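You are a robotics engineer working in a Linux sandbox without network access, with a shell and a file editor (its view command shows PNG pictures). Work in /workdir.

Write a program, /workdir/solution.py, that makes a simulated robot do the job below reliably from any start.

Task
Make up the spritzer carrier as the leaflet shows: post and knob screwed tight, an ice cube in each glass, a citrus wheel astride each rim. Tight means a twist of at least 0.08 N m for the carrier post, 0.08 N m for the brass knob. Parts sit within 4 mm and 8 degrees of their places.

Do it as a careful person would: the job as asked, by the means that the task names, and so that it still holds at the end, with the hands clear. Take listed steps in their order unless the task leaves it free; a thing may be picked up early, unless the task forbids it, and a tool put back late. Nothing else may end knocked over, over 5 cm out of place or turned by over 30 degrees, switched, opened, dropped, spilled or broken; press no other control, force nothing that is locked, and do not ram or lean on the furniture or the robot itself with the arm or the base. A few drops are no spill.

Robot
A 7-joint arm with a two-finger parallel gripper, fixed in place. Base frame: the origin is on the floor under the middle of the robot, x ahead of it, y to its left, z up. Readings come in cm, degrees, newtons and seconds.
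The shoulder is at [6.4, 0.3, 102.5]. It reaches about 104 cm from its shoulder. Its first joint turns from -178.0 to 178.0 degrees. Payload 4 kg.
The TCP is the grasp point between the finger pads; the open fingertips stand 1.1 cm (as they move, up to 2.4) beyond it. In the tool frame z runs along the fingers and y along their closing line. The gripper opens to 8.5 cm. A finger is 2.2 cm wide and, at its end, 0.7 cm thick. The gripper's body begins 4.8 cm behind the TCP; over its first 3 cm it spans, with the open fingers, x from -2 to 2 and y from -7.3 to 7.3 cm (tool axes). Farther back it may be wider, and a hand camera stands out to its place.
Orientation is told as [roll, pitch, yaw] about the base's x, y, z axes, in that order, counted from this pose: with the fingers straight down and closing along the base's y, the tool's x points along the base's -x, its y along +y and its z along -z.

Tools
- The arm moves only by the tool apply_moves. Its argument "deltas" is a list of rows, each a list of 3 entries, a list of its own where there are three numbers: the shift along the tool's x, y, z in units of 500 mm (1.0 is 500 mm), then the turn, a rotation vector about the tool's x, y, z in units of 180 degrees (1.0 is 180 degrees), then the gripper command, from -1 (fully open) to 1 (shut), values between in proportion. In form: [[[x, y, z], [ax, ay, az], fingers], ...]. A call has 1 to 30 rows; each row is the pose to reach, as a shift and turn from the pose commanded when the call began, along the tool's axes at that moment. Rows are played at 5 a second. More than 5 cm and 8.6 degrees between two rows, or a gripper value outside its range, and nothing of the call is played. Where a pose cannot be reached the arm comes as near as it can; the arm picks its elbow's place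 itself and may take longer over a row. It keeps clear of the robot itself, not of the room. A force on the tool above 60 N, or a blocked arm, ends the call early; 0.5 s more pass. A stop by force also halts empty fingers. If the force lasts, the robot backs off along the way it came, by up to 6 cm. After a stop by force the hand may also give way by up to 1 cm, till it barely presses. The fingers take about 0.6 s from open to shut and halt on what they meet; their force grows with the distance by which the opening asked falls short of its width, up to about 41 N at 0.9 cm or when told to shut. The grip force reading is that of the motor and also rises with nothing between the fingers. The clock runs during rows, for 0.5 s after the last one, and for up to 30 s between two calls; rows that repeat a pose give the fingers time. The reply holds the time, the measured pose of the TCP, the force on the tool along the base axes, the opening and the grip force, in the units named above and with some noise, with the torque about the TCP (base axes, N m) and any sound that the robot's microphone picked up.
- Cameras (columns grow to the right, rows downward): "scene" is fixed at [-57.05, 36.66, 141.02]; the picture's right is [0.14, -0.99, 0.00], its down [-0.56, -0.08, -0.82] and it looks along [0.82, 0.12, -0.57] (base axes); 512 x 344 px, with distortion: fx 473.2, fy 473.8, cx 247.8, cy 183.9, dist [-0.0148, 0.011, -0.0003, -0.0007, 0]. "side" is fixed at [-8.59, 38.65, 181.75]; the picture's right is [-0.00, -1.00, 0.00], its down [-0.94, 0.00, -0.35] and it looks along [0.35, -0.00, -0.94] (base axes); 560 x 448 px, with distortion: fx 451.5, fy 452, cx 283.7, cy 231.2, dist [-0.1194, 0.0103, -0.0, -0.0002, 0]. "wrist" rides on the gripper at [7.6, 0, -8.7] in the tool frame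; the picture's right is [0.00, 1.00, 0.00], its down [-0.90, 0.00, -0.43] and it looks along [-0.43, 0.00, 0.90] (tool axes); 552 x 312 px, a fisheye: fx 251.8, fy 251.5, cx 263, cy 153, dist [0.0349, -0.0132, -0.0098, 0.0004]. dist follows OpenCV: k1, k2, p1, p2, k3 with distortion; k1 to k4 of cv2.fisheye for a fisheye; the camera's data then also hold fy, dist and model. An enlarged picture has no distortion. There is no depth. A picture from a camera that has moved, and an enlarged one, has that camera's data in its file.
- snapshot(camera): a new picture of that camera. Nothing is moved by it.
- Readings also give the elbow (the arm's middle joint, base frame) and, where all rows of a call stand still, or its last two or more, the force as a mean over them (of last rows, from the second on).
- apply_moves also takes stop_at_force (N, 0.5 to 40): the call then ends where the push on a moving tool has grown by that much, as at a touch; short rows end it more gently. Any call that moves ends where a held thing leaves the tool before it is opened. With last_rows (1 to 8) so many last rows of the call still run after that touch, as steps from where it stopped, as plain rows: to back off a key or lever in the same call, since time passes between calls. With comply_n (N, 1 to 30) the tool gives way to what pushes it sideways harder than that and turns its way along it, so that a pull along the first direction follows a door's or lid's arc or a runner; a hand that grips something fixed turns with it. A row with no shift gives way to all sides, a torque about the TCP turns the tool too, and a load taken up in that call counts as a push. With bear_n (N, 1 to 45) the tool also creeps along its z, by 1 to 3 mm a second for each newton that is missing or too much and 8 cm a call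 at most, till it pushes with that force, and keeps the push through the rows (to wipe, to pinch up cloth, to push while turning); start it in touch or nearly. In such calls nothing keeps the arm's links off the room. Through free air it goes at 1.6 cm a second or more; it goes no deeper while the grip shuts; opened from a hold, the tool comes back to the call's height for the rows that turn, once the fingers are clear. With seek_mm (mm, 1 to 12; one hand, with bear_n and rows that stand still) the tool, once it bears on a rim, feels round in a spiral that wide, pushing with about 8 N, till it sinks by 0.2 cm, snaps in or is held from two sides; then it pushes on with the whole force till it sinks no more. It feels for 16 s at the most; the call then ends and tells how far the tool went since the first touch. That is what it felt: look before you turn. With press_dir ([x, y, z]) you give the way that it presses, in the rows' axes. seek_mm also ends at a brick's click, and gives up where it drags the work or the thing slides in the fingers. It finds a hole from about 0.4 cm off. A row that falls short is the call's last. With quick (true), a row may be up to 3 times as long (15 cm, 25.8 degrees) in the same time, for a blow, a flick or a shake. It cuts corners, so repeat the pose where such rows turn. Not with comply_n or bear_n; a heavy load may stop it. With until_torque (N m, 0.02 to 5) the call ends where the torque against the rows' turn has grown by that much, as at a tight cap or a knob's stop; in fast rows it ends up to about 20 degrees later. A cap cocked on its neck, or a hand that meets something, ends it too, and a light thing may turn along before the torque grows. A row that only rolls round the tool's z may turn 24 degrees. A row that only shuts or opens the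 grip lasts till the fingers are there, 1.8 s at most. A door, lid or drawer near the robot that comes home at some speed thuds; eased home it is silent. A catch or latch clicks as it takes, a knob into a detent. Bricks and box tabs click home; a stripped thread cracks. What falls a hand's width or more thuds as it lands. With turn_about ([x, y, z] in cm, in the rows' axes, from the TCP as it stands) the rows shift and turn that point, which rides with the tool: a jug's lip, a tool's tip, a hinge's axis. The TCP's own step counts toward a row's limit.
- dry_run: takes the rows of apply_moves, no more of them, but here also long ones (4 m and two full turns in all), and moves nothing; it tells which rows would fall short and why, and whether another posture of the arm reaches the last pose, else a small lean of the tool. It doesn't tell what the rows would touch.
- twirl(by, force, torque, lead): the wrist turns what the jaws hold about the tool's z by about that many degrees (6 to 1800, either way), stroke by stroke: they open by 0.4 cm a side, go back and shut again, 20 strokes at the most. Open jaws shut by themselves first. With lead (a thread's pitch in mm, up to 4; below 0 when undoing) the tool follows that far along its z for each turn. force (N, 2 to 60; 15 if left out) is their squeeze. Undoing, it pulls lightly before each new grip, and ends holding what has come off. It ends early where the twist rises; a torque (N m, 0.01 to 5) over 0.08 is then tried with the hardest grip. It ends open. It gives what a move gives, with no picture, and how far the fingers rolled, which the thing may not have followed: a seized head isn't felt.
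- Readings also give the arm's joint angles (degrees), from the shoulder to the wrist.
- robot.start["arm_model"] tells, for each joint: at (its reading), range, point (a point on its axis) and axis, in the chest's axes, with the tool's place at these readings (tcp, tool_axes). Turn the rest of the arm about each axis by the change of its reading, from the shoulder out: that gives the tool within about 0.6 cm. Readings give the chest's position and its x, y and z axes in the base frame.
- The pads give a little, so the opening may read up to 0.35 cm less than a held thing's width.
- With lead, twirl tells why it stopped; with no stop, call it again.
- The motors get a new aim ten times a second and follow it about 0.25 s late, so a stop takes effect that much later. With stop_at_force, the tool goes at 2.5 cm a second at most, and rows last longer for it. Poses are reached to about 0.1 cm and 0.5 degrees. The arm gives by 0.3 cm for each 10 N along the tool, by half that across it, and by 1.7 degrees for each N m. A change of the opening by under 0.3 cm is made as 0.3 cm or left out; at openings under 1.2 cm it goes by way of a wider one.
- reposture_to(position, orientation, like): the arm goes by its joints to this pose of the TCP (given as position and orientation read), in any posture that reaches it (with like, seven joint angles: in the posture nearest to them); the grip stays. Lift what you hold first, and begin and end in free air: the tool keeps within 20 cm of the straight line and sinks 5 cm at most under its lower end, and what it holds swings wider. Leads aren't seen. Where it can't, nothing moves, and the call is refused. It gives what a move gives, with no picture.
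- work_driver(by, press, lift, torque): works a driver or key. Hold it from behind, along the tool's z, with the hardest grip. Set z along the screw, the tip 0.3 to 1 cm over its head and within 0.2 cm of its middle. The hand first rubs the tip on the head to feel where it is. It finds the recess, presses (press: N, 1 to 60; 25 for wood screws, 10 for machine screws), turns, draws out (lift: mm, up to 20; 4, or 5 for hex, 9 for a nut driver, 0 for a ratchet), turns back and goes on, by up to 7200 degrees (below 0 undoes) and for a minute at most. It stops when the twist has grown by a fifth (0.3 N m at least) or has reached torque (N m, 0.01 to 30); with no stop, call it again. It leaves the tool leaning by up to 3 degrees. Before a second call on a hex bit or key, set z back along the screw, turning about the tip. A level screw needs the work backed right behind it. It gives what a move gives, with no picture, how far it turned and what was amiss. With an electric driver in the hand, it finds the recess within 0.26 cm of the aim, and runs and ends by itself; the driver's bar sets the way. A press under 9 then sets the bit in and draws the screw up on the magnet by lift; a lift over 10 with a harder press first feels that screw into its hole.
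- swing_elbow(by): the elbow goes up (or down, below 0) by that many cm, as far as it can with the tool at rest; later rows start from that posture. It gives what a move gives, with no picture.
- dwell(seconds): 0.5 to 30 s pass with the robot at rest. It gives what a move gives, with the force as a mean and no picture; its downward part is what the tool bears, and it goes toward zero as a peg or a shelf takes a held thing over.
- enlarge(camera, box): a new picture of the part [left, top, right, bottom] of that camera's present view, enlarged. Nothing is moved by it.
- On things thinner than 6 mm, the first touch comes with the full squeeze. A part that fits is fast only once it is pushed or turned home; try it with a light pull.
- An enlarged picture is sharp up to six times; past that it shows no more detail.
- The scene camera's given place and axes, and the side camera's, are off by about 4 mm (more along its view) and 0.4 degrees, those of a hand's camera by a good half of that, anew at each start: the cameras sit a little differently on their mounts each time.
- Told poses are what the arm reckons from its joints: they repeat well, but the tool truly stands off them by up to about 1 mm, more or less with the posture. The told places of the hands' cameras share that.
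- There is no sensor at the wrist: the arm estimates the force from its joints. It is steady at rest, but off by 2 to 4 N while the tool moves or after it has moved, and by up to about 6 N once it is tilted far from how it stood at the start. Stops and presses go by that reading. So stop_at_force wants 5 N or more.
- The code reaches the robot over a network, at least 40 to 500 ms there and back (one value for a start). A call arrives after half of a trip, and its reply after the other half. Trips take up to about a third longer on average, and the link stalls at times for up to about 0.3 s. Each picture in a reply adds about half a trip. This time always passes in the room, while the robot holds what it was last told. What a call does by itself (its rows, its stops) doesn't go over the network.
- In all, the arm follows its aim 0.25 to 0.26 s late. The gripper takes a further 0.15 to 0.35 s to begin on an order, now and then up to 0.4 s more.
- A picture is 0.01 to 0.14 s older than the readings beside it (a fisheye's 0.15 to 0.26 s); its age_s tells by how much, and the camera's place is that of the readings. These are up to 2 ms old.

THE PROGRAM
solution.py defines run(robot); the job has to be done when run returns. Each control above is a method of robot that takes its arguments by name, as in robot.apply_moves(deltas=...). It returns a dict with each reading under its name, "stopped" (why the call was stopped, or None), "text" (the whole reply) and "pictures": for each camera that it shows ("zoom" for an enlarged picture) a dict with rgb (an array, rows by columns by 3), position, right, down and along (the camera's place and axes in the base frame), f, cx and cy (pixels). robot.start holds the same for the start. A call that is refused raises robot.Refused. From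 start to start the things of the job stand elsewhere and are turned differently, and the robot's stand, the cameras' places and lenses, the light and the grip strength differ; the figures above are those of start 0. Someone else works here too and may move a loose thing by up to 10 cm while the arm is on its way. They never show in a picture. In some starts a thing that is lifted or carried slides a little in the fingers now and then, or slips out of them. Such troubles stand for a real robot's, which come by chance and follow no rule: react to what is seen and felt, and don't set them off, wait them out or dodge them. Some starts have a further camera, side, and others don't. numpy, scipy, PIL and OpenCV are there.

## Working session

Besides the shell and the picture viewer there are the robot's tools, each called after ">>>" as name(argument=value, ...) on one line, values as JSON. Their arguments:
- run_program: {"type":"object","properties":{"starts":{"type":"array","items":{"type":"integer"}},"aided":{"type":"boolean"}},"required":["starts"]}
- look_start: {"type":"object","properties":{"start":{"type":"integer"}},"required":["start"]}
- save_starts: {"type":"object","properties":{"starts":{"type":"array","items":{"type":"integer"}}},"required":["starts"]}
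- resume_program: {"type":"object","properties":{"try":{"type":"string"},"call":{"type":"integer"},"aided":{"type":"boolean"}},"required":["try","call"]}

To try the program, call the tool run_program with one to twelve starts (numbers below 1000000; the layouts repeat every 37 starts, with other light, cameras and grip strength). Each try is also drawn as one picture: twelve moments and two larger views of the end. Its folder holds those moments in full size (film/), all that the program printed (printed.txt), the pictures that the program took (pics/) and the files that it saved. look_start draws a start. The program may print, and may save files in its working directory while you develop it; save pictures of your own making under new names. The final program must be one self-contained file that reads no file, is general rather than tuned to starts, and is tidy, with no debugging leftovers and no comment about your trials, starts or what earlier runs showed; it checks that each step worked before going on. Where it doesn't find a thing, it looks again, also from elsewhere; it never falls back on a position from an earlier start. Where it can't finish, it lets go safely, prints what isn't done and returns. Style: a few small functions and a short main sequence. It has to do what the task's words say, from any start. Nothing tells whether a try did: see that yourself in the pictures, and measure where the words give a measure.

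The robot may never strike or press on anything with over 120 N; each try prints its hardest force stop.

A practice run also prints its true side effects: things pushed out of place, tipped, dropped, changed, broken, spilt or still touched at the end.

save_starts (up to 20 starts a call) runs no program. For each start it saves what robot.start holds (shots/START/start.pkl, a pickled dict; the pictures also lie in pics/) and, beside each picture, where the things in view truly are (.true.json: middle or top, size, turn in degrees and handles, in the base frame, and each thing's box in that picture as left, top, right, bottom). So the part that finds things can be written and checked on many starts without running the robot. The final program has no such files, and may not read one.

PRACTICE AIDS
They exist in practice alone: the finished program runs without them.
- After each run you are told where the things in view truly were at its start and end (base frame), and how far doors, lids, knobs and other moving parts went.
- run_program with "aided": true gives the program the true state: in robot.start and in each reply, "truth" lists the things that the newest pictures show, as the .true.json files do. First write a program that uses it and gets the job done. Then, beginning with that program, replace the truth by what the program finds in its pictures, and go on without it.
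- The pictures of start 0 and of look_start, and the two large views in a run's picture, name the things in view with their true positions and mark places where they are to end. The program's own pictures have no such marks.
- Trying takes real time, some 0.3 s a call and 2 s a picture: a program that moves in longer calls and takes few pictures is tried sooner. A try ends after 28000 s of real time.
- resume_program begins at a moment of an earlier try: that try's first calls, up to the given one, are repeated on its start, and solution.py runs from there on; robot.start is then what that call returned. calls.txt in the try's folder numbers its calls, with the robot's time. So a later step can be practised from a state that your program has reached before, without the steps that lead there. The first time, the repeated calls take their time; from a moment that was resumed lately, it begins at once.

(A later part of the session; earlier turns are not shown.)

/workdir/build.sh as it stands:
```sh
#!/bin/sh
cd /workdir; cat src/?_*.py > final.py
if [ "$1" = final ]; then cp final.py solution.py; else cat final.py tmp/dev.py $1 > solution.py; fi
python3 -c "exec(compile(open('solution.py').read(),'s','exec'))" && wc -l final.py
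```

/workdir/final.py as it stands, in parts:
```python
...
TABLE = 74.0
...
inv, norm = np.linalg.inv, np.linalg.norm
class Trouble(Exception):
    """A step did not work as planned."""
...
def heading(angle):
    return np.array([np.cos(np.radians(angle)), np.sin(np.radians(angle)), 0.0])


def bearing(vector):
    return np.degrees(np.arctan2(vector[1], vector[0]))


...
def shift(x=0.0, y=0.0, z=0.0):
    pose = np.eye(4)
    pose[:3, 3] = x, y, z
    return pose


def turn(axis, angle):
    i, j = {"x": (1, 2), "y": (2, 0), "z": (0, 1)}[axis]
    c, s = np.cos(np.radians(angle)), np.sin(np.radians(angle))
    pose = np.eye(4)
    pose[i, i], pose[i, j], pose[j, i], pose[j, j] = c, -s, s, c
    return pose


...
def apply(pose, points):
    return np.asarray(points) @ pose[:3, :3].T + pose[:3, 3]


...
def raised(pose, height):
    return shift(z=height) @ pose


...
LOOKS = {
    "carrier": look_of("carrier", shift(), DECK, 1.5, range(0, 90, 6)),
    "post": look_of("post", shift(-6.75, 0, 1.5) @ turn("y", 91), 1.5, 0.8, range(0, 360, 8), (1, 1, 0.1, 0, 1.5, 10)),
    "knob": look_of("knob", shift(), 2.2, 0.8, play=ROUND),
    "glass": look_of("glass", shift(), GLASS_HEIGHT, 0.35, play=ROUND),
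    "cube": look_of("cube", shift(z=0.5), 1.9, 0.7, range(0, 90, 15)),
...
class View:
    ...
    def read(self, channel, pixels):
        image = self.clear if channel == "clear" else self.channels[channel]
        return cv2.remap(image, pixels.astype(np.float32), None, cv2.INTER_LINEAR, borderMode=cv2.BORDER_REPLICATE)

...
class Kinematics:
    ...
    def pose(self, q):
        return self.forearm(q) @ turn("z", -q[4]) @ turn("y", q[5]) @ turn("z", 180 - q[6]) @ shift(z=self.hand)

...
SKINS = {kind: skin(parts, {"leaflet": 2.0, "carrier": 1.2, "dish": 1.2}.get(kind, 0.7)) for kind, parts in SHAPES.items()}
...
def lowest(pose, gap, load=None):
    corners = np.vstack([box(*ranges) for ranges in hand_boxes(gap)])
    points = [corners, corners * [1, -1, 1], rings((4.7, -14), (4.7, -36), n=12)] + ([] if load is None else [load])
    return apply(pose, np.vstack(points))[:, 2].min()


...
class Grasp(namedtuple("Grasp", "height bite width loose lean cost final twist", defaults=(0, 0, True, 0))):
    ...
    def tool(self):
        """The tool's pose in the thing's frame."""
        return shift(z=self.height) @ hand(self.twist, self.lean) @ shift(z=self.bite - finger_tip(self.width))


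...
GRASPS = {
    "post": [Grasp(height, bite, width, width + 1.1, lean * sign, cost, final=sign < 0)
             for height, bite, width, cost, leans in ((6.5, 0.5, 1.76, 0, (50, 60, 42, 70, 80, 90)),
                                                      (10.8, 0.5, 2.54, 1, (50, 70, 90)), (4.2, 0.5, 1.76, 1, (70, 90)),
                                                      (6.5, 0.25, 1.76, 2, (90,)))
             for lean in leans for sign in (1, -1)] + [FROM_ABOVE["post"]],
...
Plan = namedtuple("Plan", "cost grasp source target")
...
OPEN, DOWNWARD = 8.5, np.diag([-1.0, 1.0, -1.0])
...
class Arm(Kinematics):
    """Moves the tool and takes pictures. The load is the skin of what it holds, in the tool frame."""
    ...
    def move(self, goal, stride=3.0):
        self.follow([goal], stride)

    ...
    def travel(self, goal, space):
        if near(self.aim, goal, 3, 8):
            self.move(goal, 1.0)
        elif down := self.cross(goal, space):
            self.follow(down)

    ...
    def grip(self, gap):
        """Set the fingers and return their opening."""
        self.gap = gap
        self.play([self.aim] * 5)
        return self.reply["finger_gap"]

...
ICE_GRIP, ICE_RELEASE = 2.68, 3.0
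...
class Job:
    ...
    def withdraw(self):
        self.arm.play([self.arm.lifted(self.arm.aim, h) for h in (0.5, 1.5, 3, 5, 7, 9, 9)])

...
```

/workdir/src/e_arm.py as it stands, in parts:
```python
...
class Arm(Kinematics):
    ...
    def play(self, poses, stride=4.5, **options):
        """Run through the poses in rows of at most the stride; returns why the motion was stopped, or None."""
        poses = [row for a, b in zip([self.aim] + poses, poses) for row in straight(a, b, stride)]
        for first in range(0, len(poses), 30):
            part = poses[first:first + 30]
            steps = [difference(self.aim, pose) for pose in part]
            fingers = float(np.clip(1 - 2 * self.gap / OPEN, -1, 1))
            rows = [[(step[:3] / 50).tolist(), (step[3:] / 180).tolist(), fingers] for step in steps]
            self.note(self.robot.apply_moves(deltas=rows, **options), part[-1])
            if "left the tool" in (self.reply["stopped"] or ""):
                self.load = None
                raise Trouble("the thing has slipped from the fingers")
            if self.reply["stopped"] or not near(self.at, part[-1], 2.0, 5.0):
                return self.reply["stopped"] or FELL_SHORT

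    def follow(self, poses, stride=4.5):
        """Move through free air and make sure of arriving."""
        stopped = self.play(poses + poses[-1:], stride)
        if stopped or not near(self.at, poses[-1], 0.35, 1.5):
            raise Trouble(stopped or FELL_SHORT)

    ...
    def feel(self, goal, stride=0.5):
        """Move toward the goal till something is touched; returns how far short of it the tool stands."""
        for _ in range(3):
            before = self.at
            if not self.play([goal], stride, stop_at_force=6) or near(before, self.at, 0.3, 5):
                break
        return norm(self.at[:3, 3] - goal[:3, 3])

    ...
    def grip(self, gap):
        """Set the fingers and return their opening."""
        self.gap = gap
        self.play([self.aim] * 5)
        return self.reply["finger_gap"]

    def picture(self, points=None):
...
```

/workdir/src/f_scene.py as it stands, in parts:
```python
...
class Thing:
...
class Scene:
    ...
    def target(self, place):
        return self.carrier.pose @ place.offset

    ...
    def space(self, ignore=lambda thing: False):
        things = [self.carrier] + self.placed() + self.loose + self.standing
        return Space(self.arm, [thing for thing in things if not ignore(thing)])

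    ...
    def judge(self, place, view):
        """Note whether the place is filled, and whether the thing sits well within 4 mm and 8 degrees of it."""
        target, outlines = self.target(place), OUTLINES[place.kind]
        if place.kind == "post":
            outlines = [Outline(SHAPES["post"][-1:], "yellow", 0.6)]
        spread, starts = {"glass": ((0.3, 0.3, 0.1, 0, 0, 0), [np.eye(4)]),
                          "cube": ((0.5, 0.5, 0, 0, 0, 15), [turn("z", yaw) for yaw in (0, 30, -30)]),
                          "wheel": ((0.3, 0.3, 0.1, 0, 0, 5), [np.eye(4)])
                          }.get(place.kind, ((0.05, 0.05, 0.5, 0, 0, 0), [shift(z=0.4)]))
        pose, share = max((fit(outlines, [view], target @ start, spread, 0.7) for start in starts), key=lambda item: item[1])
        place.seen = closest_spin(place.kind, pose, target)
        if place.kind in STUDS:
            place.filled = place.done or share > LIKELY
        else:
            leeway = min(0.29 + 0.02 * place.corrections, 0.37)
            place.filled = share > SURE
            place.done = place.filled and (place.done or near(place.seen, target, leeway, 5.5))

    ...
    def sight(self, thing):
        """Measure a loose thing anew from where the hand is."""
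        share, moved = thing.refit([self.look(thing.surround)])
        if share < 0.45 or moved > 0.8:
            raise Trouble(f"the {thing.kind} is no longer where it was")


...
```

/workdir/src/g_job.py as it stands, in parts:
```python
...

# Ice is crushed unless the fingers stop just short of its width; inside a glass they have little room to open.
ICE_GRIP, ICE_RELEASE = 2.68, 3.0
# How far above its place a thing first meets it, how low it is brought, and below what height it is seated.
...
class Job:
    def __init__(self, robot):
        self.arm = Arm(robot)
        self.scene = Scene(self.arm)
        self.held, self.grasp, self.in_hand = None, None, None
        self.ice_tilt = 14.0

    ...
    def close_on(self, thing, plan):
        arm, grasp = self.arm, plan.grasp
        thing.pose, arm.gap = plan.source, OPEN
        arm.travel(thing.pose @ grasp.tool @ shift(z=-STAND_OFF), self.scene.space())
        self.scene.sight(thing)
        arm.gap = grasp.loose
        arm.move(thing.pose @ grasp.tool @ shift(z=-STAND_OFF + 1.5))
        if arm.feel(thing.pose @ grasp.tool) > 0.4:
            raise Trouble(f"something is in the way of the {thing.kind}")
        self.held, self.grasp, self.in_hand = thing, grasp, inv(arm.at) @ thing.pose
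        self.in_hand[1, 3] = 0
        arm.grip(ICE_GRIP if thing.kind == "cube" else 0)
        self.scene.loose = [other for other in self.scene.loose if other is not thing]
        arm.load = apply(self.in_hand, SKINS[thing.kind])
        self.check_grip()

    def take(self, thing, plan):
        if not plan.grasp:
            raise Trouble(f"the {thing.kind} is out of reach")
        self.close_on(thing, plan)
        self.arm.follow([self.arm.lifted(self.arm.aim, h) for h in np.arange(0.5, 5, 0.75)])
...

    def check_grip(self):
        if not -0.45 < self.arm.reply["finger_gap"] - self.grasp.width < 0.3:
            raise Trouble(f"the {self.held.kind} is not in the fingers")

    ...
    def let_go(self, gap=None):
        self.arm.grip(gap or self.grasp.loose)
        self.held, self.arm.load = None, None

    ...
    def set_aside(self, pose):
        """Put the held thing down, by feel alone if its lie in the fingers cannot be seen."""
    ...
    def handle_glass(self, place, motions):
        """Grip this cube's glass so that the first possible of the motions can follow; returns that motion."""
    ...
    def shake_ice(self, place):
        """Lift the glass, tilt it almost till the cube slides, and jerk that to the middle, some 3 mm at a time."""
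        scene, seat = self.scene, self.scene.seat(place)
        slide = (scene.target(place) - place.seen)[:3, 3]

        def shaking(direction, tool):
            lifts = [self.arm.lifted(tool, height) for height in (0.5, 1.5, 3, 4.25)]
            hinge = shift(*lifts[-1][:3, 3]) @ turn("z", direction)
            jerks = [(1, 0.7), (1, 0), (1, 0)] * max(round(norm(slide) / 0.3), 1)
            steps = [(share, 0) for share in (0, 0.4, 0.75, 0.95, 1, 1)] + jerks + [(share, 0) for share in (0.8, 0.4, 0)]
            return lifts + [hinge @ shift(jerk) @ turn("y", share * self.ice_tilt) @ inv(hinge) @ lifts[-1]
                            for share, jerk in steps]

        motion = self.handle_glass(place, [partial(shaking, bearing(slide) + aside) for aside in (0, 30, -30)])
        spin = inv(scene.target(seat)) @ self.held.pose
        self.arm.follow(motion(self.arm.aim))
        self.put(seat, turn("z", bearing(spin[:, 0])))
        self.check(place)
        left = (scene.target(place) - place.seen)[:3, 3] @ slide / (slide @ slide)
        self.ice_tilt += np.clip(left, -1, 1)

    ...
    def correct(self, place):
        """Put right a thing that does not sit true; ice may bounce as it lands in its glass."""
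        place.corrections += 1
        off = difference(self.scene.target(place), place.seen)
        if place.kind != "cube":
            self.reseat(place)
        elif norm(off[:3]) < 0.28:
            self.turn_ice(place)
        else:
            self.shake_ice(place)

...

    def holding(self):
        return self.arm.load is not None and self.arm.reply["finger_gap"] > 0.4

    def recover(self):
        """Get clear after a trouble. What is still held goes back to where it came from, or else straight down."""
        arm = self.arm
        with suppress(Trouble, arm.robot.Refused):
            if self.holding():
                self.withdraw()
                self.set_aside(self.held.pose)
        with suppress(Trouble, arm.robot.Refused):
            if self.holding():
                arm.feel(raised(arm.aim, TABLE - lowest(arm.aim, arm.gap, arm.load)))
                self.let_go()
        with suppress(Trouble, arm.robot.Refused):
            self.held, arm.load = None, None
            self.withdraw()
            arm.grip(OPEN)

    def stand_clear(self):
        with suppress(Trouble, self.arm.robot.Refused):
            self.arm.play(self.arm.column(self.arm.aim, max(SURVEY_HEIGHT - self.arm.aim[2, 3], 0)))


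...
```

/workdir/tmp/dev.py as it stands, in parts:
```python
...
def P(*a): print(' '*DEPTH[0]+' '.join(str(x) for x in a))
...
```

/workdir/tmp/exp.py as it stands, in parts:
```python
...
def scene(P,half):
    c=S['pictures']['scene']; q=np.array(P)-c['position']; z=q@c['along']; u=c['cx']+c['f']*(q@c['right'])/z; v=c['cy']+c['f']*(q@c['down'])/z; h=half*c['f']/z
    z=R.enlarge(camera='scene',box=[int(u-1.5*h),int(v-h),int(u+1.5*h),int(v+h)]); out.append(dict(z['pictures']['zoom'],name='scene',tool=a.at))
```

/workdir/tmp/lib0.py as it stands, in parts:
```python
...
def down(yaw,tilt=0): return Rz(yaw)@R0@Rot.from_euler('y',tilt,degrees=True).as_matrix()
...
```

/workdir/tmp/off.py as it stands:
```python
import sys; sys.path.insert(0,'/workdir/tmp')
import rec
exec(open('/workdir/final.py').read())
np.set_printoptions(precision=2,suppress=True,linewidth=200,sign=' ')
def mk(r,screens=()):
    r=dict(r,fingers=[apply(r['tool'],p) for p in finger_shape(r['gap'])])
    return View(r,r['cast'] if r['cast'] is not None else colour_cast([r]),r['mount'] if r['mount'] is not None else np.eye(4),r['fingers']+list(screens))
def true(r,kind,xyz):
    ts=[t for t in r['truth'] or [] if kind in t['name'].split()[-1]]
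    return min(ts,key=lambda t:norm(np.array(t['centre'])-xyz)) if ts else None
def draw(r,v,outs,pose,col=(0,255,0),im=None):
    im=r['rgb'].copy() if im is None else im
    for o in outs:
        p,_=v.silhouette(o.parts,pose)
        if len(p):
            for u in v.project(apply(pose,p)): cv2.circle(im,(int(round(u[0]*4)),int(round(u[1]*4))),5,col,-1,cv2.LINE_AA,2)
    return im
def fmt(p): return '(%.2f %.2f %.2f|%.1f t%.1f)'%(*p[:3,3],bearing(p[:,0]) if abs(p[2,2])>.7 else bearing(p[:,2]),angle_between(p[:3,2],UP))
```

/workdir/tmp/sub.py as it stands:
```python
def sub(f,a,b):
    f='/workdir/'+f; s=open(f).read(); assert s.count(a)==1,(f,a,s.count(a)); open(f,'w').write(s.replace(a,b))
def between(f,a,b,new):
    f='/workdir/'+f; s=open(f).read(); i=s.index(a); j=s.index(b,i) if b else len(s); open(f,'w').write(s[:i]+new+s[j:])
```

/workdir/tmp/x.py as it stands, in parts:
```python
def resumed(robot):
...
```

```bash
cd /workdir; grep -n "close_on cube" -B4 runs/044_start61/log.txt | head -6 | cut -c1-140; python3 tmp/mks.py 044_start61 38; cat > tmp/x8.py <<'E'
def _run(robot):
    global ICE_GRIP
    job=resumed(robot); sc=job.scene; arm=job.arm
    cubes=[(46.3,19.7,57),(51.7,17,61),(49,25,65),(54.4,22.3,69)]
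    for (x,y,a),vals in zip(cubes,((2.68,2.68,2.68,2.62,2.62,2.62),(2.68,2.68,2.55,2.55,2.55,2.55),(2.45,)*4,(2.3,)*4)):
        t=Thing('cube',shift(x,y,74.5)@turn('z',a),LOOKS['cube'])
        g=GRASPS['cube'][0]; pl=Plan(0,g,t.pose,t.pose)
        arm.gap=OPEN; arm.travel(t.pose@g.tool@shift(z=-9),sc.space()); sc.sight(t)
        arm.gap=g.loose; arm.move(t.pose@g.tool,1.5)
        for v in vals:
            try: arm.grip(v)
            except Trouble: pass
            print('GRIP',v,arm.reply['finger_gap'],arm.reply['grasp_force'],arm.reply['stopped'])
            try: arm.grip(4.2)
            except Trouble: pass
        job.withdraw()
E
cat tmp/s.py tmp/x8.py > tmp/x.py; ./build.sh tmp/x.py
```

```text
241- #164 pic38 [131, 42, 318, 230]
242- -> track_carrier q0.94 (41.25 47.60 74.00|104.1 t0.0)
243- -> judge glass True True q0.82  off [ 0.03  0.01 -0.03  0.    0.   -0.  ] 
244-fill ==== cube (45.16 54.15 76.10|104.1 t0.0)
245: close_on cube (54.36 22.30 74.50|67.7 t0.0) cost 1.4 (2.35, 0.45, 2.8, 4.2, 0, 0.0, True, 0)
--
1463 final.py
```

>>> resume_program(try="044_start61", call=164)

```text
start 61: the program ran to its end; ended at 758 s after 60 calls; force stops 0; side effects: none; picture: runs/045_start61/film.png
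truly, at the start (base frame, cm): spritzer carrier middle [41.2, 47.6, 76.0], turned 104.0 degrees; spritzer glass middle [8.7, 62.0, 78.2], turned 116.0 degrees; berry ice cube middle [46.3, 19.7, 75.9], turned -33.0 degrees; lime wheel middle [60.4, 36.1, 76.9], turned 49.0 degrees; spritzer glass middle [30.2, 31.8, 78.2], turned 140.0 degrees; berry ice cube middle [51.7, 17.0, 75.9], turned -29.0 degrees; lemon wheel middle [64.3, 32.6, 76.9], turned 49.0 degrees; spritzer glass middle [18.5, 57.9, 78.2], turned -171.0 degrees; berry ice cube middle [49.0, 25.0, 75.9], turned -25.0 degrees; lime wheel middle [68.2, 29.2, 76.9], turned 49.0 degrees; spritzer glass middle [19.8, 76.1, 78.2], turned 71.0 degrees; berry ice cube middle [54.4, 22.3, 75.9], turned -21.0 degrees; lemon wheel middle [72.1, 25.8, 76.9], turned 49.0 degrees; carrier post middle [26.3, 69.8, 75.4], turned 36.0 degrees; brass knob middle [12.0, 48.1, 75.6], turned -136.0 degrees
truly, at the end (base frame, cm): spritzer carrier middle [41.2, 47.6, 76.0], turned 104.0 degrees; spritzer glass middle [34.8, 51.5, 79.4], turned 40.0 degrees; berry ice cube middle [46.3, 19.7, 75.9], turned -33.0 degrees; lime wheel middle [60.4, 36.1, 76.9], turned 49.0 degrees; spritzer glass middle [45.2, 54.3, 79.4], turned -116.0 degrees; berry ice cube middle [51.7, 17.0, 75.9], turned -29.0 degrees; lemon wheel middle [64.3, 32.6, 76.9], turned 49.0 degrees; spritzer glass middle [47.8, 43.7, 79.4], turned -67.0 degrees; berry ice cube middle [49.1, 25.0, 75.9], turned -25.0 degrees; lime wheel middle [68.2, 29.2, 76.9], turned 49.0 degrees; spritzer glass middle [37.3, 41.1, 79.4], turned 10.0 degrees; berry ice cube middle [54.4, 22.3, 75.9], turned -21.0 degrees; lemon wheel middle [72.1, 25.8, 76.9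], turned 49.0 degrees; carrier post middle [41.2, 47.6, 83.6], turned 116.0 degrees; brass knob middle [41.2, 47.6, 91.0], turned -1.0 degrees; ice dish middle [50.4, 21.0, 74.6], turned -27.0 degrees
2 done 35 s  []
```

```bash
cd /workdir; d=$(ls -d runs/* | tail -1); grep "GRIP\|heard" $d/log.txt | cut -c1-150
```

```text
GRIP 2.68 2.77 1.0 None
GRIP 2.68 2.74 1.5 None
GRIP 2.68 2.66 0.0 stopped in row 5: the held thing left the tool; the commanded pose is now the measured one
GRIP 2.62 2.66 0.7 None
GRIP 2.62 2.63 0.6 None
GRIP 2.62 2.66 0.7 None
GRIP 2.68 2.74 1.5 None
GRIP 2.68 3.07 0.1 stopped in row 5: the held thing left the tool; the commanded pose is now the measured one
GRIP 2.55 3.44 0.0 stopped in row 5: the held thing left the tool; the commanded pose is now the measured one
GRIP 2.55 2.63 0.7 None
GRIP 2.55 2.59 0.9 None
GRIP 2.55 2.63 1.0 None
GRIP 2.45 2.66 5.2 None
GRIP 2.45 2.66 5.1 None
GRIP 2.45 2.66 5.3 None
GRIP 2.45 2.66 5.6 None
GRIP 2.3 2.63 8.5 None
GRIP 2.3 2.63 6.8 None
GRIP 2.3 2.63 8.8 None
GRIP 2.3 2.63 6.8 None
```

```bash
cd /workdir; cat > tmp/e1.py <<'E'
exec(open('/workdir/tmp/sub.py').read())
sub('src/g_job.py','''# Ice is crushed unless the fingers stop just short of its width; inside a glass they have little room to open.
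ICE_GRIP, ICE_RELEASE = 2.68, 3.0''','''# Ice is held lightly, by an opening just under its width; inside a glass the fingers have little room to open.
ICE_GRIP, ICE_RELEASE = 2.6, 3.0''')
sub('src/g_job.py','''        arm.grip(ICE_GRIP if thing.kind == "cube" else 0)
        self.scene.loose = [other for other in self.scene.loose if other is not thing]
        arm.load = apply(self.in_hand, SKINS[thing.kind])
        self.check_grip()
''','''        try:
            arm.grip(ICE_GRIP if thing.kind == "cube" else 0)
            self.check_grip()
        except Trouble:
            self.let_go()
            raise
        self.scene.loose = [other for other in self.scene.loose if other is not thing]
        arm.load = apply(self.in_hand, SKINS[thing.kind])
''')
sub('src/g_job.py','''    def check_grip(self):
        if not -0.45 < self.arm.reply["finger_gap"] - self.grasp.width < 0.3:
''','''    def holding(self):
        return self.held and self.arm.reply["finger_gap"] > 0.4 and self.arm.reply["grasp_force"] > 0.3

    def check_grip(self):
        if not (self.holding() and -0.45 < self.arm.reply["finger_gap"] - self.grasp.width < 0.3):
''')
between('src/g_job.py','''    def holding(self):
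        return self.arm.load''','    def stand_clear','''    def recover(self):
        """Get clear after a trouble. What is still held goes back to where it came from, or else straight down."""
        arm, troubles = self.arm, (Trouble, self.arm.robot.Refused)
        with suppress(*troubles):
            self.withdraw()
        with suppress(*troubles):
            if self.holding():
                self.set_aside(self.held.pose)
        with suppress(*troubles):
            if self.holding():
                arm.feel(raised(arm.aim, TABLE - lowest(arm.aim, arm.gap, arm.load)))
                self.let_go()
                self.withdraw()
        with suppress(*troubles):
            self.held, arm.load = None, None
            arm.grip(OPEN)

''')
sub('src/e_arm.py','''                self.load = None
                raise Trouble("the thing has slipped''','''                raise Trouble("the thing has slipped''')
sub('src/e_arm.py','''        """Set the fingers and return their opening."""
        self.gap = gap
        self.play([self.aim] * 5)
        return self.reply["finger_gap"]
''','''        self.gap = gap
        self.play([self.aim] * 5)
''')
E
python3 tmp/e1.py; grep -n "\.grip(" src/*.py
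python3 tmp/mks.py 044_start54 77; cat > tmp/x9.py <<'E'
def _run(robot):
    job=resumed(robot); sc=job.scene; arm=job.arm
    for p in sc.places:
        if p.kind=='cube': p.filled=True
    place=min((p for p in sc.places if p.kind=='cube'),key=lambda p:norm(sc.target(p)[:2,3]-[31.1,38.9]))
    job.handle_glass(place,[lambda t:[raised(t,4)]])
    arm.follow([raised(arm.aim,h) for h in (1,3,5,8,11,14,17,20)]); base=arm.aim
    def off():
        T=robot.enlarge(camera='wrist',box=[200,60,330,200])['truth']
        g=min((t for t in T if 'glass' in t['name']),key=lambda t:-t['centre'][2]); c=min((t for t in T if 'cube' in t['name']),key=lambda t:-t['centre'][2])
        return np.array(c['centre'][:2])-g['centre'][:2]
    o=off()
    for tilt,jerk,n,hold in [(13,0,0,2),(14,0,0,2),(15,0,0,2),(16,0,0,2)]+[(t,j,n,2) for t,j,n in ((13,.7,1),(13,.7,2),(10,1.2,1),(8,1.6,1),(6,2.0,1)) for _ in range(6)]:
        d=bearing(-o)+np.random.uniform(-20,20)
        hinge=shift(*base[:3,3])@turn('z',d)
        steps=[(s,0) for s in (0,.4,.75,.95,1,1)]+[(1,jerk),(1,0),(1,0)]*n+[(s,0) for s in (.8,.4,0)]
        t0=arm.reply['time']
        arm.follow([hinge@shift(j)@turn('y',s*tilt)@inv(hinge)@base for s,j in steps])
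        o2=off(); print('SH',tilt,jerk,n,'dir %.0f'%d,'from %.2f'%norm(o),'moved %.2f %.2f'%tuple(((o2-o)@heading(d)[:2],(o2-o)@heading(d+90)[:2])),'to %.2f'%norm(o2),'dt %.1f'%(arm.reply['time']-t0)); o=o2
E
cat tmp/s.py tmp/x9.py > tmp/x.py; ./build.sh tmp/x.py
```

```text
src/g_job.py:79:            arm.grip(ICE_GRIP if thing.kind == "cube" else 0)
src/g_job.py:127:        self.arm.grip(gap or self.grasp.loose)
src/g_job.py:339:            arm.grip(OPEN)
1465 final.py
```

>>> resume_program(try="044_start54", call=315, aided=true)

```text
start 54: the program ran to its end; ended at 1043 s after 76 calls; force stops 0; side effects: sp glass is still touched; picture: runs/046_start54/film.png
truly, at the start (base frame, cm): spritzer carrier middle [31.0, 46.7, 76.0], turned 141.0 degrees; spritzer glass middle [16.3, 65.7, 78.2], turned 149.0 degrees; berry ice cube middle [35.8, 24.6, 75.9], turned -36.0 degrees; lime wheel middle [56.7, 38.0, 76.9], turned 23.0 degrees; spritzer glass middle [7.3, 57.8, 78.2], turned -32.0 degrees; berry ice cube middle [41.0, 21.6, 75.9], turned -32.0 degrees; lemon wheel middle [58.7, 33.3, 76.9], turned 23.0 degrees; spritzer glass middle [19.4, 57.6, 78.2], turned -45.0 degrees; berry ice cube middle [38.8, 29.8, 75.9], turned -28.0 degrees; lime wheel middle [60.8, 28.5, 76.9], turned 23.0 degrees; spritzer glass middle [-2.3, 60.5, 78.2], turned -54.0 degrees; berry ice cube middle [44.0, 26.8, 75.9], turned -24.0 degrees; lemon wheel middle [62.9, 23.7, 76.9], turned 23.0 degrees; carrier post middle [25.6, 78.3, 75.4], turned -5.0 degrees; brass knob middle [30.2, 67.5, 75.6], turned -83.0 degrees; ice dish middle [39.9, 25.7, 74.6], turned -30.0 degrees
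truly, at the end (base frame, cm): spritzer carrier middle [30.9, 46.6, 76.0], turned 136.0 degrees; spritzer glass middle [23.4, 46.6, 79.4], turned 102.0 degrees; berry ice cube middle [30.6, 39.1, 97.5], turned -130.0 degrees; lime wheel middle [56.7, 38.0, 76.9], turned 23.0 degrees; spritzer glass middle [30.9, 54.2, 79.4], turned -77.0 degrees; berry ice cube middle [23.2, 46.7, 77.5], turned -137.0 degrees; lemon wheel middle [58.7, 33.3, 76.9], turned 23.0 degrees; spritzer glass middle [31.1, 39.0, 99.4], turned -101.0 degrees; berry ice cube middle [38.7, 46.7, 77.5], turned -134.0 degrees; lime wheel middle [60.8, 28.5, 76.9], turned 23.0 degrees; spritzer glass middle [38.5, 46.8, 79.4], turned 80.0 degrees; berry ice cube middle [30.9, 54.1, 77.5], turned -136.0 degrees; lemon wheel middle [62.9, 23.7, 76.9], turned 23.0 degrees; carrier post middle [30.9, 46.6, 83.6], turned 161.0 degrees; brass knob middle [30.9, 46.6, 91.0], turned 24.0 degrees; ice dish middle [39.9, 25.7, 74.6], turned -30.0 degrees
2 done 82 s  []
```

```bash
cd /workdir; d=$(ls -d runs/* | tail -1); grep "SH\|heard" $d/log.txt | cut -c1-150; tail -3 $d/log.txt | cut -c1-200
```

```text
SH 13 0 0 dir -125 from 0.32 moved 0.28 -0.05 to 0.14 dt 2.7
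SH 14 0 0 dir -37 from 0.14 moved 0.08 0.06 to 0.10 dt 2.7
SH 15 0 0 dir -87 from 0.10 moved 0.40 0.08 to 0.32 dt 2.7
SH 16 0 0 dir 103 from 0.32 moved 0.82 0.01 to 0.51 dt 2.7
SH 13 0.7 1 dir -92 from 0.51 moved 0.10 0.00 to 0.41 dt 3.3
SH 13 0.7 1 dir -74 from 0.41 moved 0.19 -0.06 to 0.22 dt 3.3
SH 13 0.7 1 dir -77 from 0.22 moved 0.12 0.07 to 0.10 dt 3.3
SH 13 0.7 1 dir -99 from 0.10 moved 0.21 -0.07 to 0.14 dt 3.3
SH 13 0.7 1 dir 53 from 0.14 moved 0.08 0.06 to 0.10 dt 3.3
SH 13 0.7 1 dir -3 from 0.10 moved 0.20 0.01 to 0.10 dt 3.4
SH 13 0.7 2 dir -170 from 0.10 moved 0.31 0.05 to 0.22 dt 3.9
SH 13 0.7 2 dir 38 from 0.22 moved 0.28 0.03 to 0.10 dt 3.9
SH 13 0.7 2 dir -90 from 0.10 moved 0.20 0.10 to 0.14 dt 3.9
SH 13 0.7 2 dir 154 from 0.14 moved 0.22 -0.00 to 0.10 dt 4.0
SH 13 0.7 2 dir 3 from 0.10 moved 0.40 -0.02 to 0.30 dt 3.9
SH 13 0.7 2 dir -192 from 0.30 moved 0.29 0.06 to 0.00 dt 3.9
SH 10 1.2 1 dir -185 from 0.00 moved 0.50 0.04 to 0.50 dt 3.3
SH 10 1.2 1 dir 19 from 0.50 moved 0.00 0.00 to 0.50 dt 3.3
SH 10 1.2 1 dir -1 from 0.50 moved -0.00 0.10 to 0.51 dt 3.3
SH 10 1.2 1 dir -2 from 0.51 moved 0.10 0.00 to 0.41 dt 3.4
SH 10 1.2 1 dir -24 from 0.41 moved 0.00 0.00 to 0.41 dt 3.3
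SH 10 1.2 1 dir -27 from 0.41 moved 0.13 -0.04 to 0.30 dt 3.3
SH 8 1.6 1 dir 16 from 0.30 moved 0.00 0.00 to 0.30 dt 3.3
SH 8 1.6 1 dir 3 from 0.30 moved 0.10 -0.01 to 0.20 dt 3.3
SH 8 1.6 1 dir -17 from 0.20 moved 0.00 0.00 to 0.20 dt 3.3
SH 8 1.6 1 dir 6 from 0.20 moved 0.10 -0.01 to 0.10 dt 3.4
SH 8 1.6 1 dir -8 from 0.10 moved 0.20 0.03 to 0.10 dt 3.3
SH 8 1.6 1 dir -193 from 0.10 moved 0.10 0.02 to 0.00 dt 3.3
SH 6 2.0 1 dir -182 from 0.00 moved 0.10 0.00 to 0.10 dt 3.3
SH 6 2.0 1 dir -18 from 0.10 moved 0.19 0.06 to 0.10 dt 3.4
SH 6 2.0 1 dir -189 from 0.10 moved 0.72 -0.08 to 0.63 dt 3.3
SH 6 2.0 1 dir -18 from 0.63 moved 0.10 0.03 to 0.54 dt 3.3
SH 6 2.0 1 dir -32 from 0.54 moved 0.05 -0.09 to 0.51 dt 3.3
SH 6 2.0 1 dir -18 from 0.51 moved 0.00 0.00 to 0.51 dt 3.3
#76 pic35 [200, 60, 330, 200]
SH 6 2.0 1 dir -18 from 0.51 moved 0.00 0.00 to 0.51 dt 3.3
real 82.90766859054565
```

```bash
cd /workdir; cat > tmp/e1.py <<'E'
exec(open('/workdir/tmp/sub.py').read())
sub('src/g_job.py','self.ice_tilt = 14.0','self.ice_tilt = 13.0')
sub('src/g_job.py','self.ice_tilt += np.clip(left, -1, 1)','self.ice_tilt += 0.8 * np.clip(left, -1, 1)')
sub('src/g_job.py','some 3 mm at a time','some 2 mm at a time')
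sub('src/g_job.py','max(round(norm(slide) / 0.3), 1)','int(np.clip(round(norm(slide) / 0.2), 1, 4))')
sub('src/g_job.py','for height in (0.5, 1.5, 3, 4.25)]','for height in (0.5, 1.5, 3, 4, 4.25, 4.25, 4.25)]')
sub('src/g_job.py','for share in (0, 0.4, 0.75, 0.95, 1, 1)]','for share in (0.35, 0.65, 0.85, 0.95, 1, 1)]')
sub('src/f_scene.py','min(0.29 + 0.02 * place.corrections, 0.37)','min(0.28 + 0.01 * place.corrections, 0.36)')
sub('src/g_job.py','elif norm(off[:3]) < 0.28:','elif norm(off[:3]) < 0.28:')
E
python3 tmp/e1.py; cat tmp/x3.py | head -40; cat > tmp/chaos.py <<'E'
# dev hook: opens the fingers in mid-carry for chosen kinds
import random,os
CH=dict(PLAN)
_play=Arm.play
def play(s,poses,stride=4.5,**o):
    j=globals().get('JOB')
    if j and j.held and s.load is not None and s.gap<2.7 and not o and len(poses)>6 and 'cross' in [f.name for f in traceback.extract_stack()]:
        l=CH.get(j.held.kind)
        if l:
            f=l.pop(0)
            if f is not None:
                k=max(1,int(f*len(poses))); _play(s,poses[:k],stride); g=s.gap; s.gap=min(j.grasp.width+2,8.5)
                P('CHAOS drop',j.held.kind,s.at[:3,3]); _play(s,[s.aim]*5); s.gap=g; _play(s,[s.aim]*3)
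                raise Trouble('the thing has slipped from the fingers')
    return _play(s,poses,stride,**o)
Arm.play=play
E
(echo "PLAN={'cube':[0.35,None,None,0.6],'wheel':[0.3,None,None,0.5]}"; cat tmp/chaos.py) > tmp/x.py; ./build.sh tmp/x.py
```

```text
def _run(robot):
    job=Job(robot); sc,arm=job.scene,job.arm; sc.survey(); rng=np.random.default_rng()
    for kind,tilt in DROPS:
        try:
            things=[t for t in sc.loose if t.kind==kind]; place=[p for p in sc.places if p.kind==kind][0]
            thing=things[rng.integers(len(things))]; space=job.space_for(thing,place)
            cost,grasp,src=rank_grasps(space,kind,thing.pose,GRASPS[kind],True)[0]
            job.take(thing,Plan(cost,grasp,src,None))
            spot=next(free_spots(sc.space(),'glass',sc.area,shift(),(0,)))
            q=arm.at; goal=shift(*(spot[:3,3]-thing.middle)[:2],3)@q; goal=shift(*goal[:3,3])@turn('z',wrap(bearing(spot[:3,3])-bearing(q[:,0])-(90 if kind=='wheel' else 0)*np.sign(wrap(bearing(spot[:3,3])-bearing(q[:,0])))))@shift(*-goal[:3,3])@goal
            arm.travel(goal,sc.space())
            ax='x' if kind=='wheel' else 'y'
            c=shift(*(arm.at@job.in_hand@shift(z=4*(kind=='glass')))[:3,3])@turn('z',bearing(arm.at[:,0]))
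            arm.move(c@turn(ax,-tilt)@inv(c)@arm.aim)
            arm.load=None; job.held=None; arm.grip(OPEN); arm.grip(OPEN); job.withdraw()
            sc.survey()
            if sc.missing(kind)>0: print('LOST',kind); sc.places.remove([p for p in sc.places if p.kind==kind][-1]); continue
            thing=sc.loose[-1]; place=[p for p in sc.places if (p.kind,p.flavour)==(kind,thing.flavour)][0]
            for _ in range(4):
                plan=job.plan(thing,thing.pose,place); t2=thing
                if not plan.grasp: plan,t2=job.make_room(thing,place)
                print('PLAN',t2.kind,plan.cost,tuple(plan.grasp))
                if norm((inv(job.goal(place))@plan.target)[:3,3])<0.01: break
                job.take(t2,plan); job.set_aside(plan.target); t2.look=min(ON_TABLE[t2.kind], key=lambda look: abs(look.rest[2, 2] - t2.pose[2, 2]))
                arm.picture(t2.surround); print('STAGED',t2.middle,true_of(t2.kind,t2.middle))
        except Trouble as e: print('DROP fail',e); job.recover(); sc.survey()
DROPS=[('knob',55),('wheel',30),('wheel',-30),('glass',55)]
1465 final.py
```

>>> run_program(starts=[66,67])

```text
start 66: the program ran to its end; ended at 1582 s after 628 calls; force stops 0; side effects: none; picture: runs/047_start66/film.png
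truly, at the start (base frame, cm): spritzer carrier middle [32.8, 42.3, 76.0], turned -40.0 degrees; spritzer glass middle [16.5, 54.2, 78.2], turned -123.0 degrees; berry ice cube middle [44.1, 13.9, 75.9], turned -50.0 degrees; lime wheel middle [54.9, 25.5, 76.9], turned 62.0 degrees; spritzer glass middle [11.9, 45.1, 78.2], turned -34.0 degrees; berry ice cube middle [48.4, 9.7, 75.9], turned -46.0 degrees; lemon wheel middle [59.5, 23.1, 76.9], turned 62.0 degrees; spritzer glass middle [36.6, 23.2, 78.2], turned 33.0 degrees; berry ice cube middle [48.2, 18.2, 75.9], turned -42.0 degrees; lime wheel middle [64.1, 20.7, 76.9], turned 62.0 degrees; spritzer glass middle [16.6, 35.6, 78.2], turned 45.0 degrees; berry ice cube middle [52.5, 14.1, 75.9], turned -38.0 degrees; lemon wheel middle [68.7, 18.2, 76.9], turned 62.0 degrees; carrier post middle [33.2, 68.2, 75.4], turned 31.0 degrees; brass knob middle [3.4, 58.1, 75.6], turned 12.0 degrees; ice dish middle [48.3, 14.0, 74.6], turned -44.0 degrees
truly, at the end (base frame, cm): spritzer carrier middle [32.8, 42.3, 76.0], turned -40.0 degrees; spritzer glass middle [40.4, 43.1, 79.4], turned 9.0 degrees; berry ice cube middle [25.4, 41.8, 77.5], turned 50.0 degrees; lime wheel middle [54.9, 25.5, 76.9], turned 62.0 degrees; spritzer glass middle [32.2, 50.0, 79.4], turned -59.0 degrees; berry ice cube middle [43.7, 23.6, 75.4], turned -43.0 degrees; lemon wheel middle [59.5, 23.1, 76.9], turned 62.0 degrees; spritzer glass middle [25.3, 41.7, 79.4], turned 83.0 degrees; berry ice cube middle [40.6, 43.0, 77.5], turned -40.0 degrees; lime wheel middle [64.1, 20.7, 76.9], turned 62.0 degrees; spritzer glass middle [33.5, 34.7, 79.4], turned -175.0 degrees; berry ice cube middle [32.2, 49.9, 77.5], turned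 -130.0 degrees; lemon wheel middle [68.7, 18.2, 76.9], turned 62.0 degrees; carrier post middle [32.8, 42.3, 83.6], turned 170.0 degrees; brass knob middle [32.8, 42.3, 91.0], turned 151.0 degrees; ice dish middle [48.3, 14.0, 74.6], turned -44.0 degrees
9 done 780 s  ['cube:line_up the thing has slipped from the fingers', 'shake_ice', 'turn_ice', 'cube:line_up the thing has slipped from the fingers', 'cube:close_on the thing has slipped from the fingers', 'cube:close_on the cube is not in the fingers', 'shake_ice', 'cube:close_on the thing has slipped from the fingers', 'cube:close_on the cube is not in the fingers', 'cube:close_on the cube is not in the fingers', 'cube:close_on the cube is not in the fingers', 'cube:close_on the cube is not in the fingers', 'cube:close_on the cube is not in the fingers'] c 0.18/1 c 0.00/0 c 0.15/0 c 0.10/-0

start 67: the program ran to its end; ended at 1598 s after 706 calls; force stops 0; side effects: none; picture: runs/047_start67/film.png
truly, at the start (base frame, cm): spritzer carrier middle [44.6, 54.1, 76.0], turned 42.0 degrees; spritzer glass middle [33.0, 38.9, 78.2], turned -84.0 degrees; berry ice cube middle [48.5, 27.0, 75.9], turned -75.0 degrees; lime wheel middle [60.8, 41.5, 76.9], turned 36.0 degrees; spritzer glass middle [23.5, 81.5, 78.2], turned -178.0 degrees; berry ice cube middle [50.6, 21.4, 75.9], turned -71.0 degrees; lemon wheel middle [63.8, 37.3, 76.9], turned 36.0 degrees; spritzer glass middle [28.2, 69.0, 78.2], turned -177.0 degrees; berry ice cube middle [54.0, 29.1, 75.9], turned -67.0 degrees; lime wheel middle [66.9, 33.1, 76.9], turned 36.0 degrees; spritzer glass middle [18.0, 66.1, 78.2], turned 53.0 degrees; berry ice cube middle [56.2, 23.5, 75.9], turned -63.0 degrees; lemon wheel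 middle [69.9, 28.9, 76.9], turned 36.0 degrees; carrier post middle [35.7, 75.1, 75.4], turned 137.0 degrees; brass knob middle [24.0, 47.2, 75.6], turned -166.0 degrees; ice dish middle [52.3, 25.2, 74.6], turned -69.0 degrees
truly, at the end (base frame, cm): spritzer carrier middle [44.6, 54.2, 76.0], turned 38.0 degrees; spritzer glass middle [45.4, 61.8, 79.4], turned -45.0 degrees; berry ice cube middle [43.6, 46.6, 77.5], turned -52.0 degrees; lime wheel middle [43.4, 43.8, 83.0], turned 83.0 degrees; spritzer glass middle [43.7, 46.6, 79.4], turned -156.0 degrees; berry ice cube middle [52.1, 53.3, 77.5], turned -51.0 degrees; lemon wheel middle [54.9, 52.8, 83.0], turned -7.0 degrees; spritzer glass middle [52.2, 53.3, 79.4], turned 147.0 degrees; berry ice cube middle [37.0, 55.2, 77.5], turned -52.0 degrees; lime wheel middle [46.0, 64.4, 83.0], turned 83.0 degrees; spritzer glass middle [37.1, 55.2, 79.4], turned -37.0 degrees; berry ice cube middle [45.5, 61.6, 77.5], turned -54.0 degrees; lemon wheel middle [34.5, 55.4, 83.0], turned -7.0 degrees; carrier post middle [44.6, 54.2, 83.6], turned 177.0 degrees; brass knob middle [44.6, 54.2, 91.0], turned -36.0 degrees; leaflet middle [60.7, 72.0, 87.3], turned -45.0 degrees
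14 done 857 s  ['make_room', 'post:close_on something is in the way of the glass', 'cube:line_up the thing has slipped from the fingers', 'cube:close_on the thing has slipped from the fingers', 'cube:line_up the thing has slipped from the fingers', 'shake_ice', 'turn_ice', 'lime wheel:line_up the thing has slipped from the fingers', 'lemon wheel:line_up the thing has slipped from the fingers', 'make_room', 'lemon wheel:make_room the lemon wheel is out of reach', 'make_room', 'lemon wheel:make_room the lemon wheel is out of reach', 'make_room'] c 0.12/-1 c 0.10/1 c 0.11/-1 c 0.12/2 w 0.10/0 w 0.09/0 w 0.10/0 w 0.09/0
```

```bash
cd /workdir; grep -h -A9 "close_on cube" runs/047_start6[67]/log.txt | grep "close_on cube\|apply_m 5 .*gap [0-3]\.\|sight\|stop_at" | sed 's/; the commanded.*//; s/t [0-9.]* r[0-9]* //; s/cost.*(/(/' | cut -c1-170 | awk '/close_on/{printf "\n%s",$0;next} /sight/{printf " %s",$3;next} /stop_at/{next} {sub(/.*\] F/,"F"); printf " %s",$0}' | cut -c1-220
```

```text
 close_on cube (52.52 14.11 74.50|53.0 t0.0) (2.35, 0.45, 2.8, 4.2, 0, 0.0, True, 0) 0.96 F [1.6, 0.3, 0.1] gap 2.73 2.7 q11,42,-8,97,8,40,28 
 close_on cube (53.71 15.45 74.50|50.4 t0.0) (2.35, 0.45, 2.8, 4.2, 0, 0.0, True, 0) 0.96 F [0.0, -0.4, 0.9] gap 2.73 2.3 q12,44,-8,93,8,42,115 
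 close_on cube (48.19 18.25 74.50|48.6 t0.0) (2.35, 0.45, 2.8, 4.2, 0, 0.0, True, 0) 0.96 F [0.1, 0.4, 1.8] gap 2.73 2.6 q28,39,8,103,-7,37,31 
 close_on cube (48.38 9.75 74.50|43.8 t0.0) (2.35, 0.45, 2.8, 4.2, 0, 0.0, True, 0) 0.96 F [0.5, 0.8, 2.3] gap 2.73 2.5 q10,38,-2,107,3,34,118 
 close_on cube (44.08 13.91 74.50|39.6 t0.0) (2.35, 0.45, 2.8, 4.2, 0, 0.0, True, 0) 0.96 F [0.2, 0.3, 0.7] gap 2.85 1.8 q24,35,7,113,-7,31,27 ['stopped in row 5: the held thing left the tool
 close_on cube (44.09 13.88 74.50|39.2 t0.0) (2.35, 0.45, 2.8, 4.2, 0, 0.0, True, 0) 0.90 F [0.1, 1.0, 1.8] gap 2.64 0.1 q35,36,21,114,-23,33,42 
 close_on cube (44.09 13.86 74.50|39.2 t0.0) (2.35, 0.45, 2.8, 4.2, 0, 0.0, True, 0) 0.94 F [-0.1, 1.5, 1.5] gap 2.61 0.5 q34,36,21,114,-23,33,42 
 close_on cube (43.63 23.56 74.00|46.5 t0.0) (2.35, 0.45, 2.8, 4.2, 0, 0.0, True, 0) 0.96 F [-0.6, 0.8, 2.9] gap 2.55 0.1 q34,39,3,106,-4,34,108 ['stopped in row 5: the held thing left the tool
 close_on cube (43.71 23.63 74.00|135.2 t0.0) (2.35, 0.45, 2.8, 4.2, 0, 0.0, True, 0) 0.67 F [-0.6, 1.7, 1.3] gap 2.55 0.0 q45,40,21,106,-22,37,-55 
 close_on cube (43.61 23.55 74.00|-45.0 t0.0) (2.35, 0.45, 2.8, 4.2, 0, 0.0, True, 0) 0.66 F [-0.3, 0.7, 0.3] gap 2.61 0.1 q46,40,21,107,-23,36,-54 
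 close_on cube (43.49 23.38 74.00|-44.0 t0.0) (2.35, 0.45, 2.8, 4.2, 0, 0.0, True, 0) 0.68 F [0.3, -0.6, 1.4] gap 2.55 0.1 q34,39,4,106,-4,34,109 
 close_on cube (43.61 23.53 74.00|136.0 t0.0) (2.35, 0.45, 2.8, 4.2, 0, 0.0, True, 0) 0.68 F [-0.1, 1.0, 1.2] gap 2.64 0.1 q34,39,4,106,-4,34,109 
 close_on cube (43.67 23.59 74.00|135.8 t0.0) (2.35, 0.45, 2.8, 4.2, 0, 0.0, True, 0) 0.65 F [-2.1, 1.4, 2.7] gap 2.61 0.0 q34,39,4,106,-4,34,108 
 close_on cube (56.26 23.51 74.50|27.3 t0.0) (2.35, 0.45, 2.8, 4.2, 5, 0.4166666666666667, True, 0) 0.96 F [2.0, 1.4, 1.7] gap 2.73 2.4 q24,46,0,88,0,40,2 
 close_on cube (56.20 23.41 74.50|31.6 t0.0) (2.35, 0.45, 2.8, 4.2, 5, 0.4166666666666667, True, 0) 0.96 F [0.6, 2.5, -0.6] gap 2.61 0.5 q29,45,7,89,-9,40,14 ['stopped in row 5: the held thing left the tool
 close_on cube (56.17 23.48 74.50|32.4 t0.0) (2.35, 0.45, 2.8, 4.2, 5, 0.4166666666666667, True, 0) 0.73 F [1.0, 1.1, 1.6] gap 2.61 0.9 q27,45,4,89,-5,40,10 
 close_on cube (50.68 21.36 74.50|19.0 t0.0) (2.35, 0.45, 2.8, 4.2, 0, 0.0, True, 0) 0.96 F [1.0, 3.2, 1.0] gap 2.73 3.2 q20,43,-8,95,8,42,76 
 close_on cube (48.51 26.91 74.50|15.8 t0.0) (2.35, 0.45, 2.8, 4.2, 0, 0.0, True, 0) 0.96 F [1.4, 2.1, -0.2] gap 2.73 3.3 q32,43,1,93,-1,42,-15 
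 close_on cube (54.07 29.08 74.50|22.9 t0.0) (2.35, 0.45, 2.8, 4.2, 0, 0.0, True, 0) 0.96 F [0.8, 0.8, 0.4] gap 2.73 3.1 q36,49,9,80,-8,50,-1 
 close_on cube (52.83 41.82 74.00|62.9 t0.0) (2.35, 0.45, 2.8, 4.2, 0, 0.0, True, 0) 0.96 F [0.0, 2.1, 1.0] gap 2.67 4.5 q38,58,-8,61,8,60,106 
```

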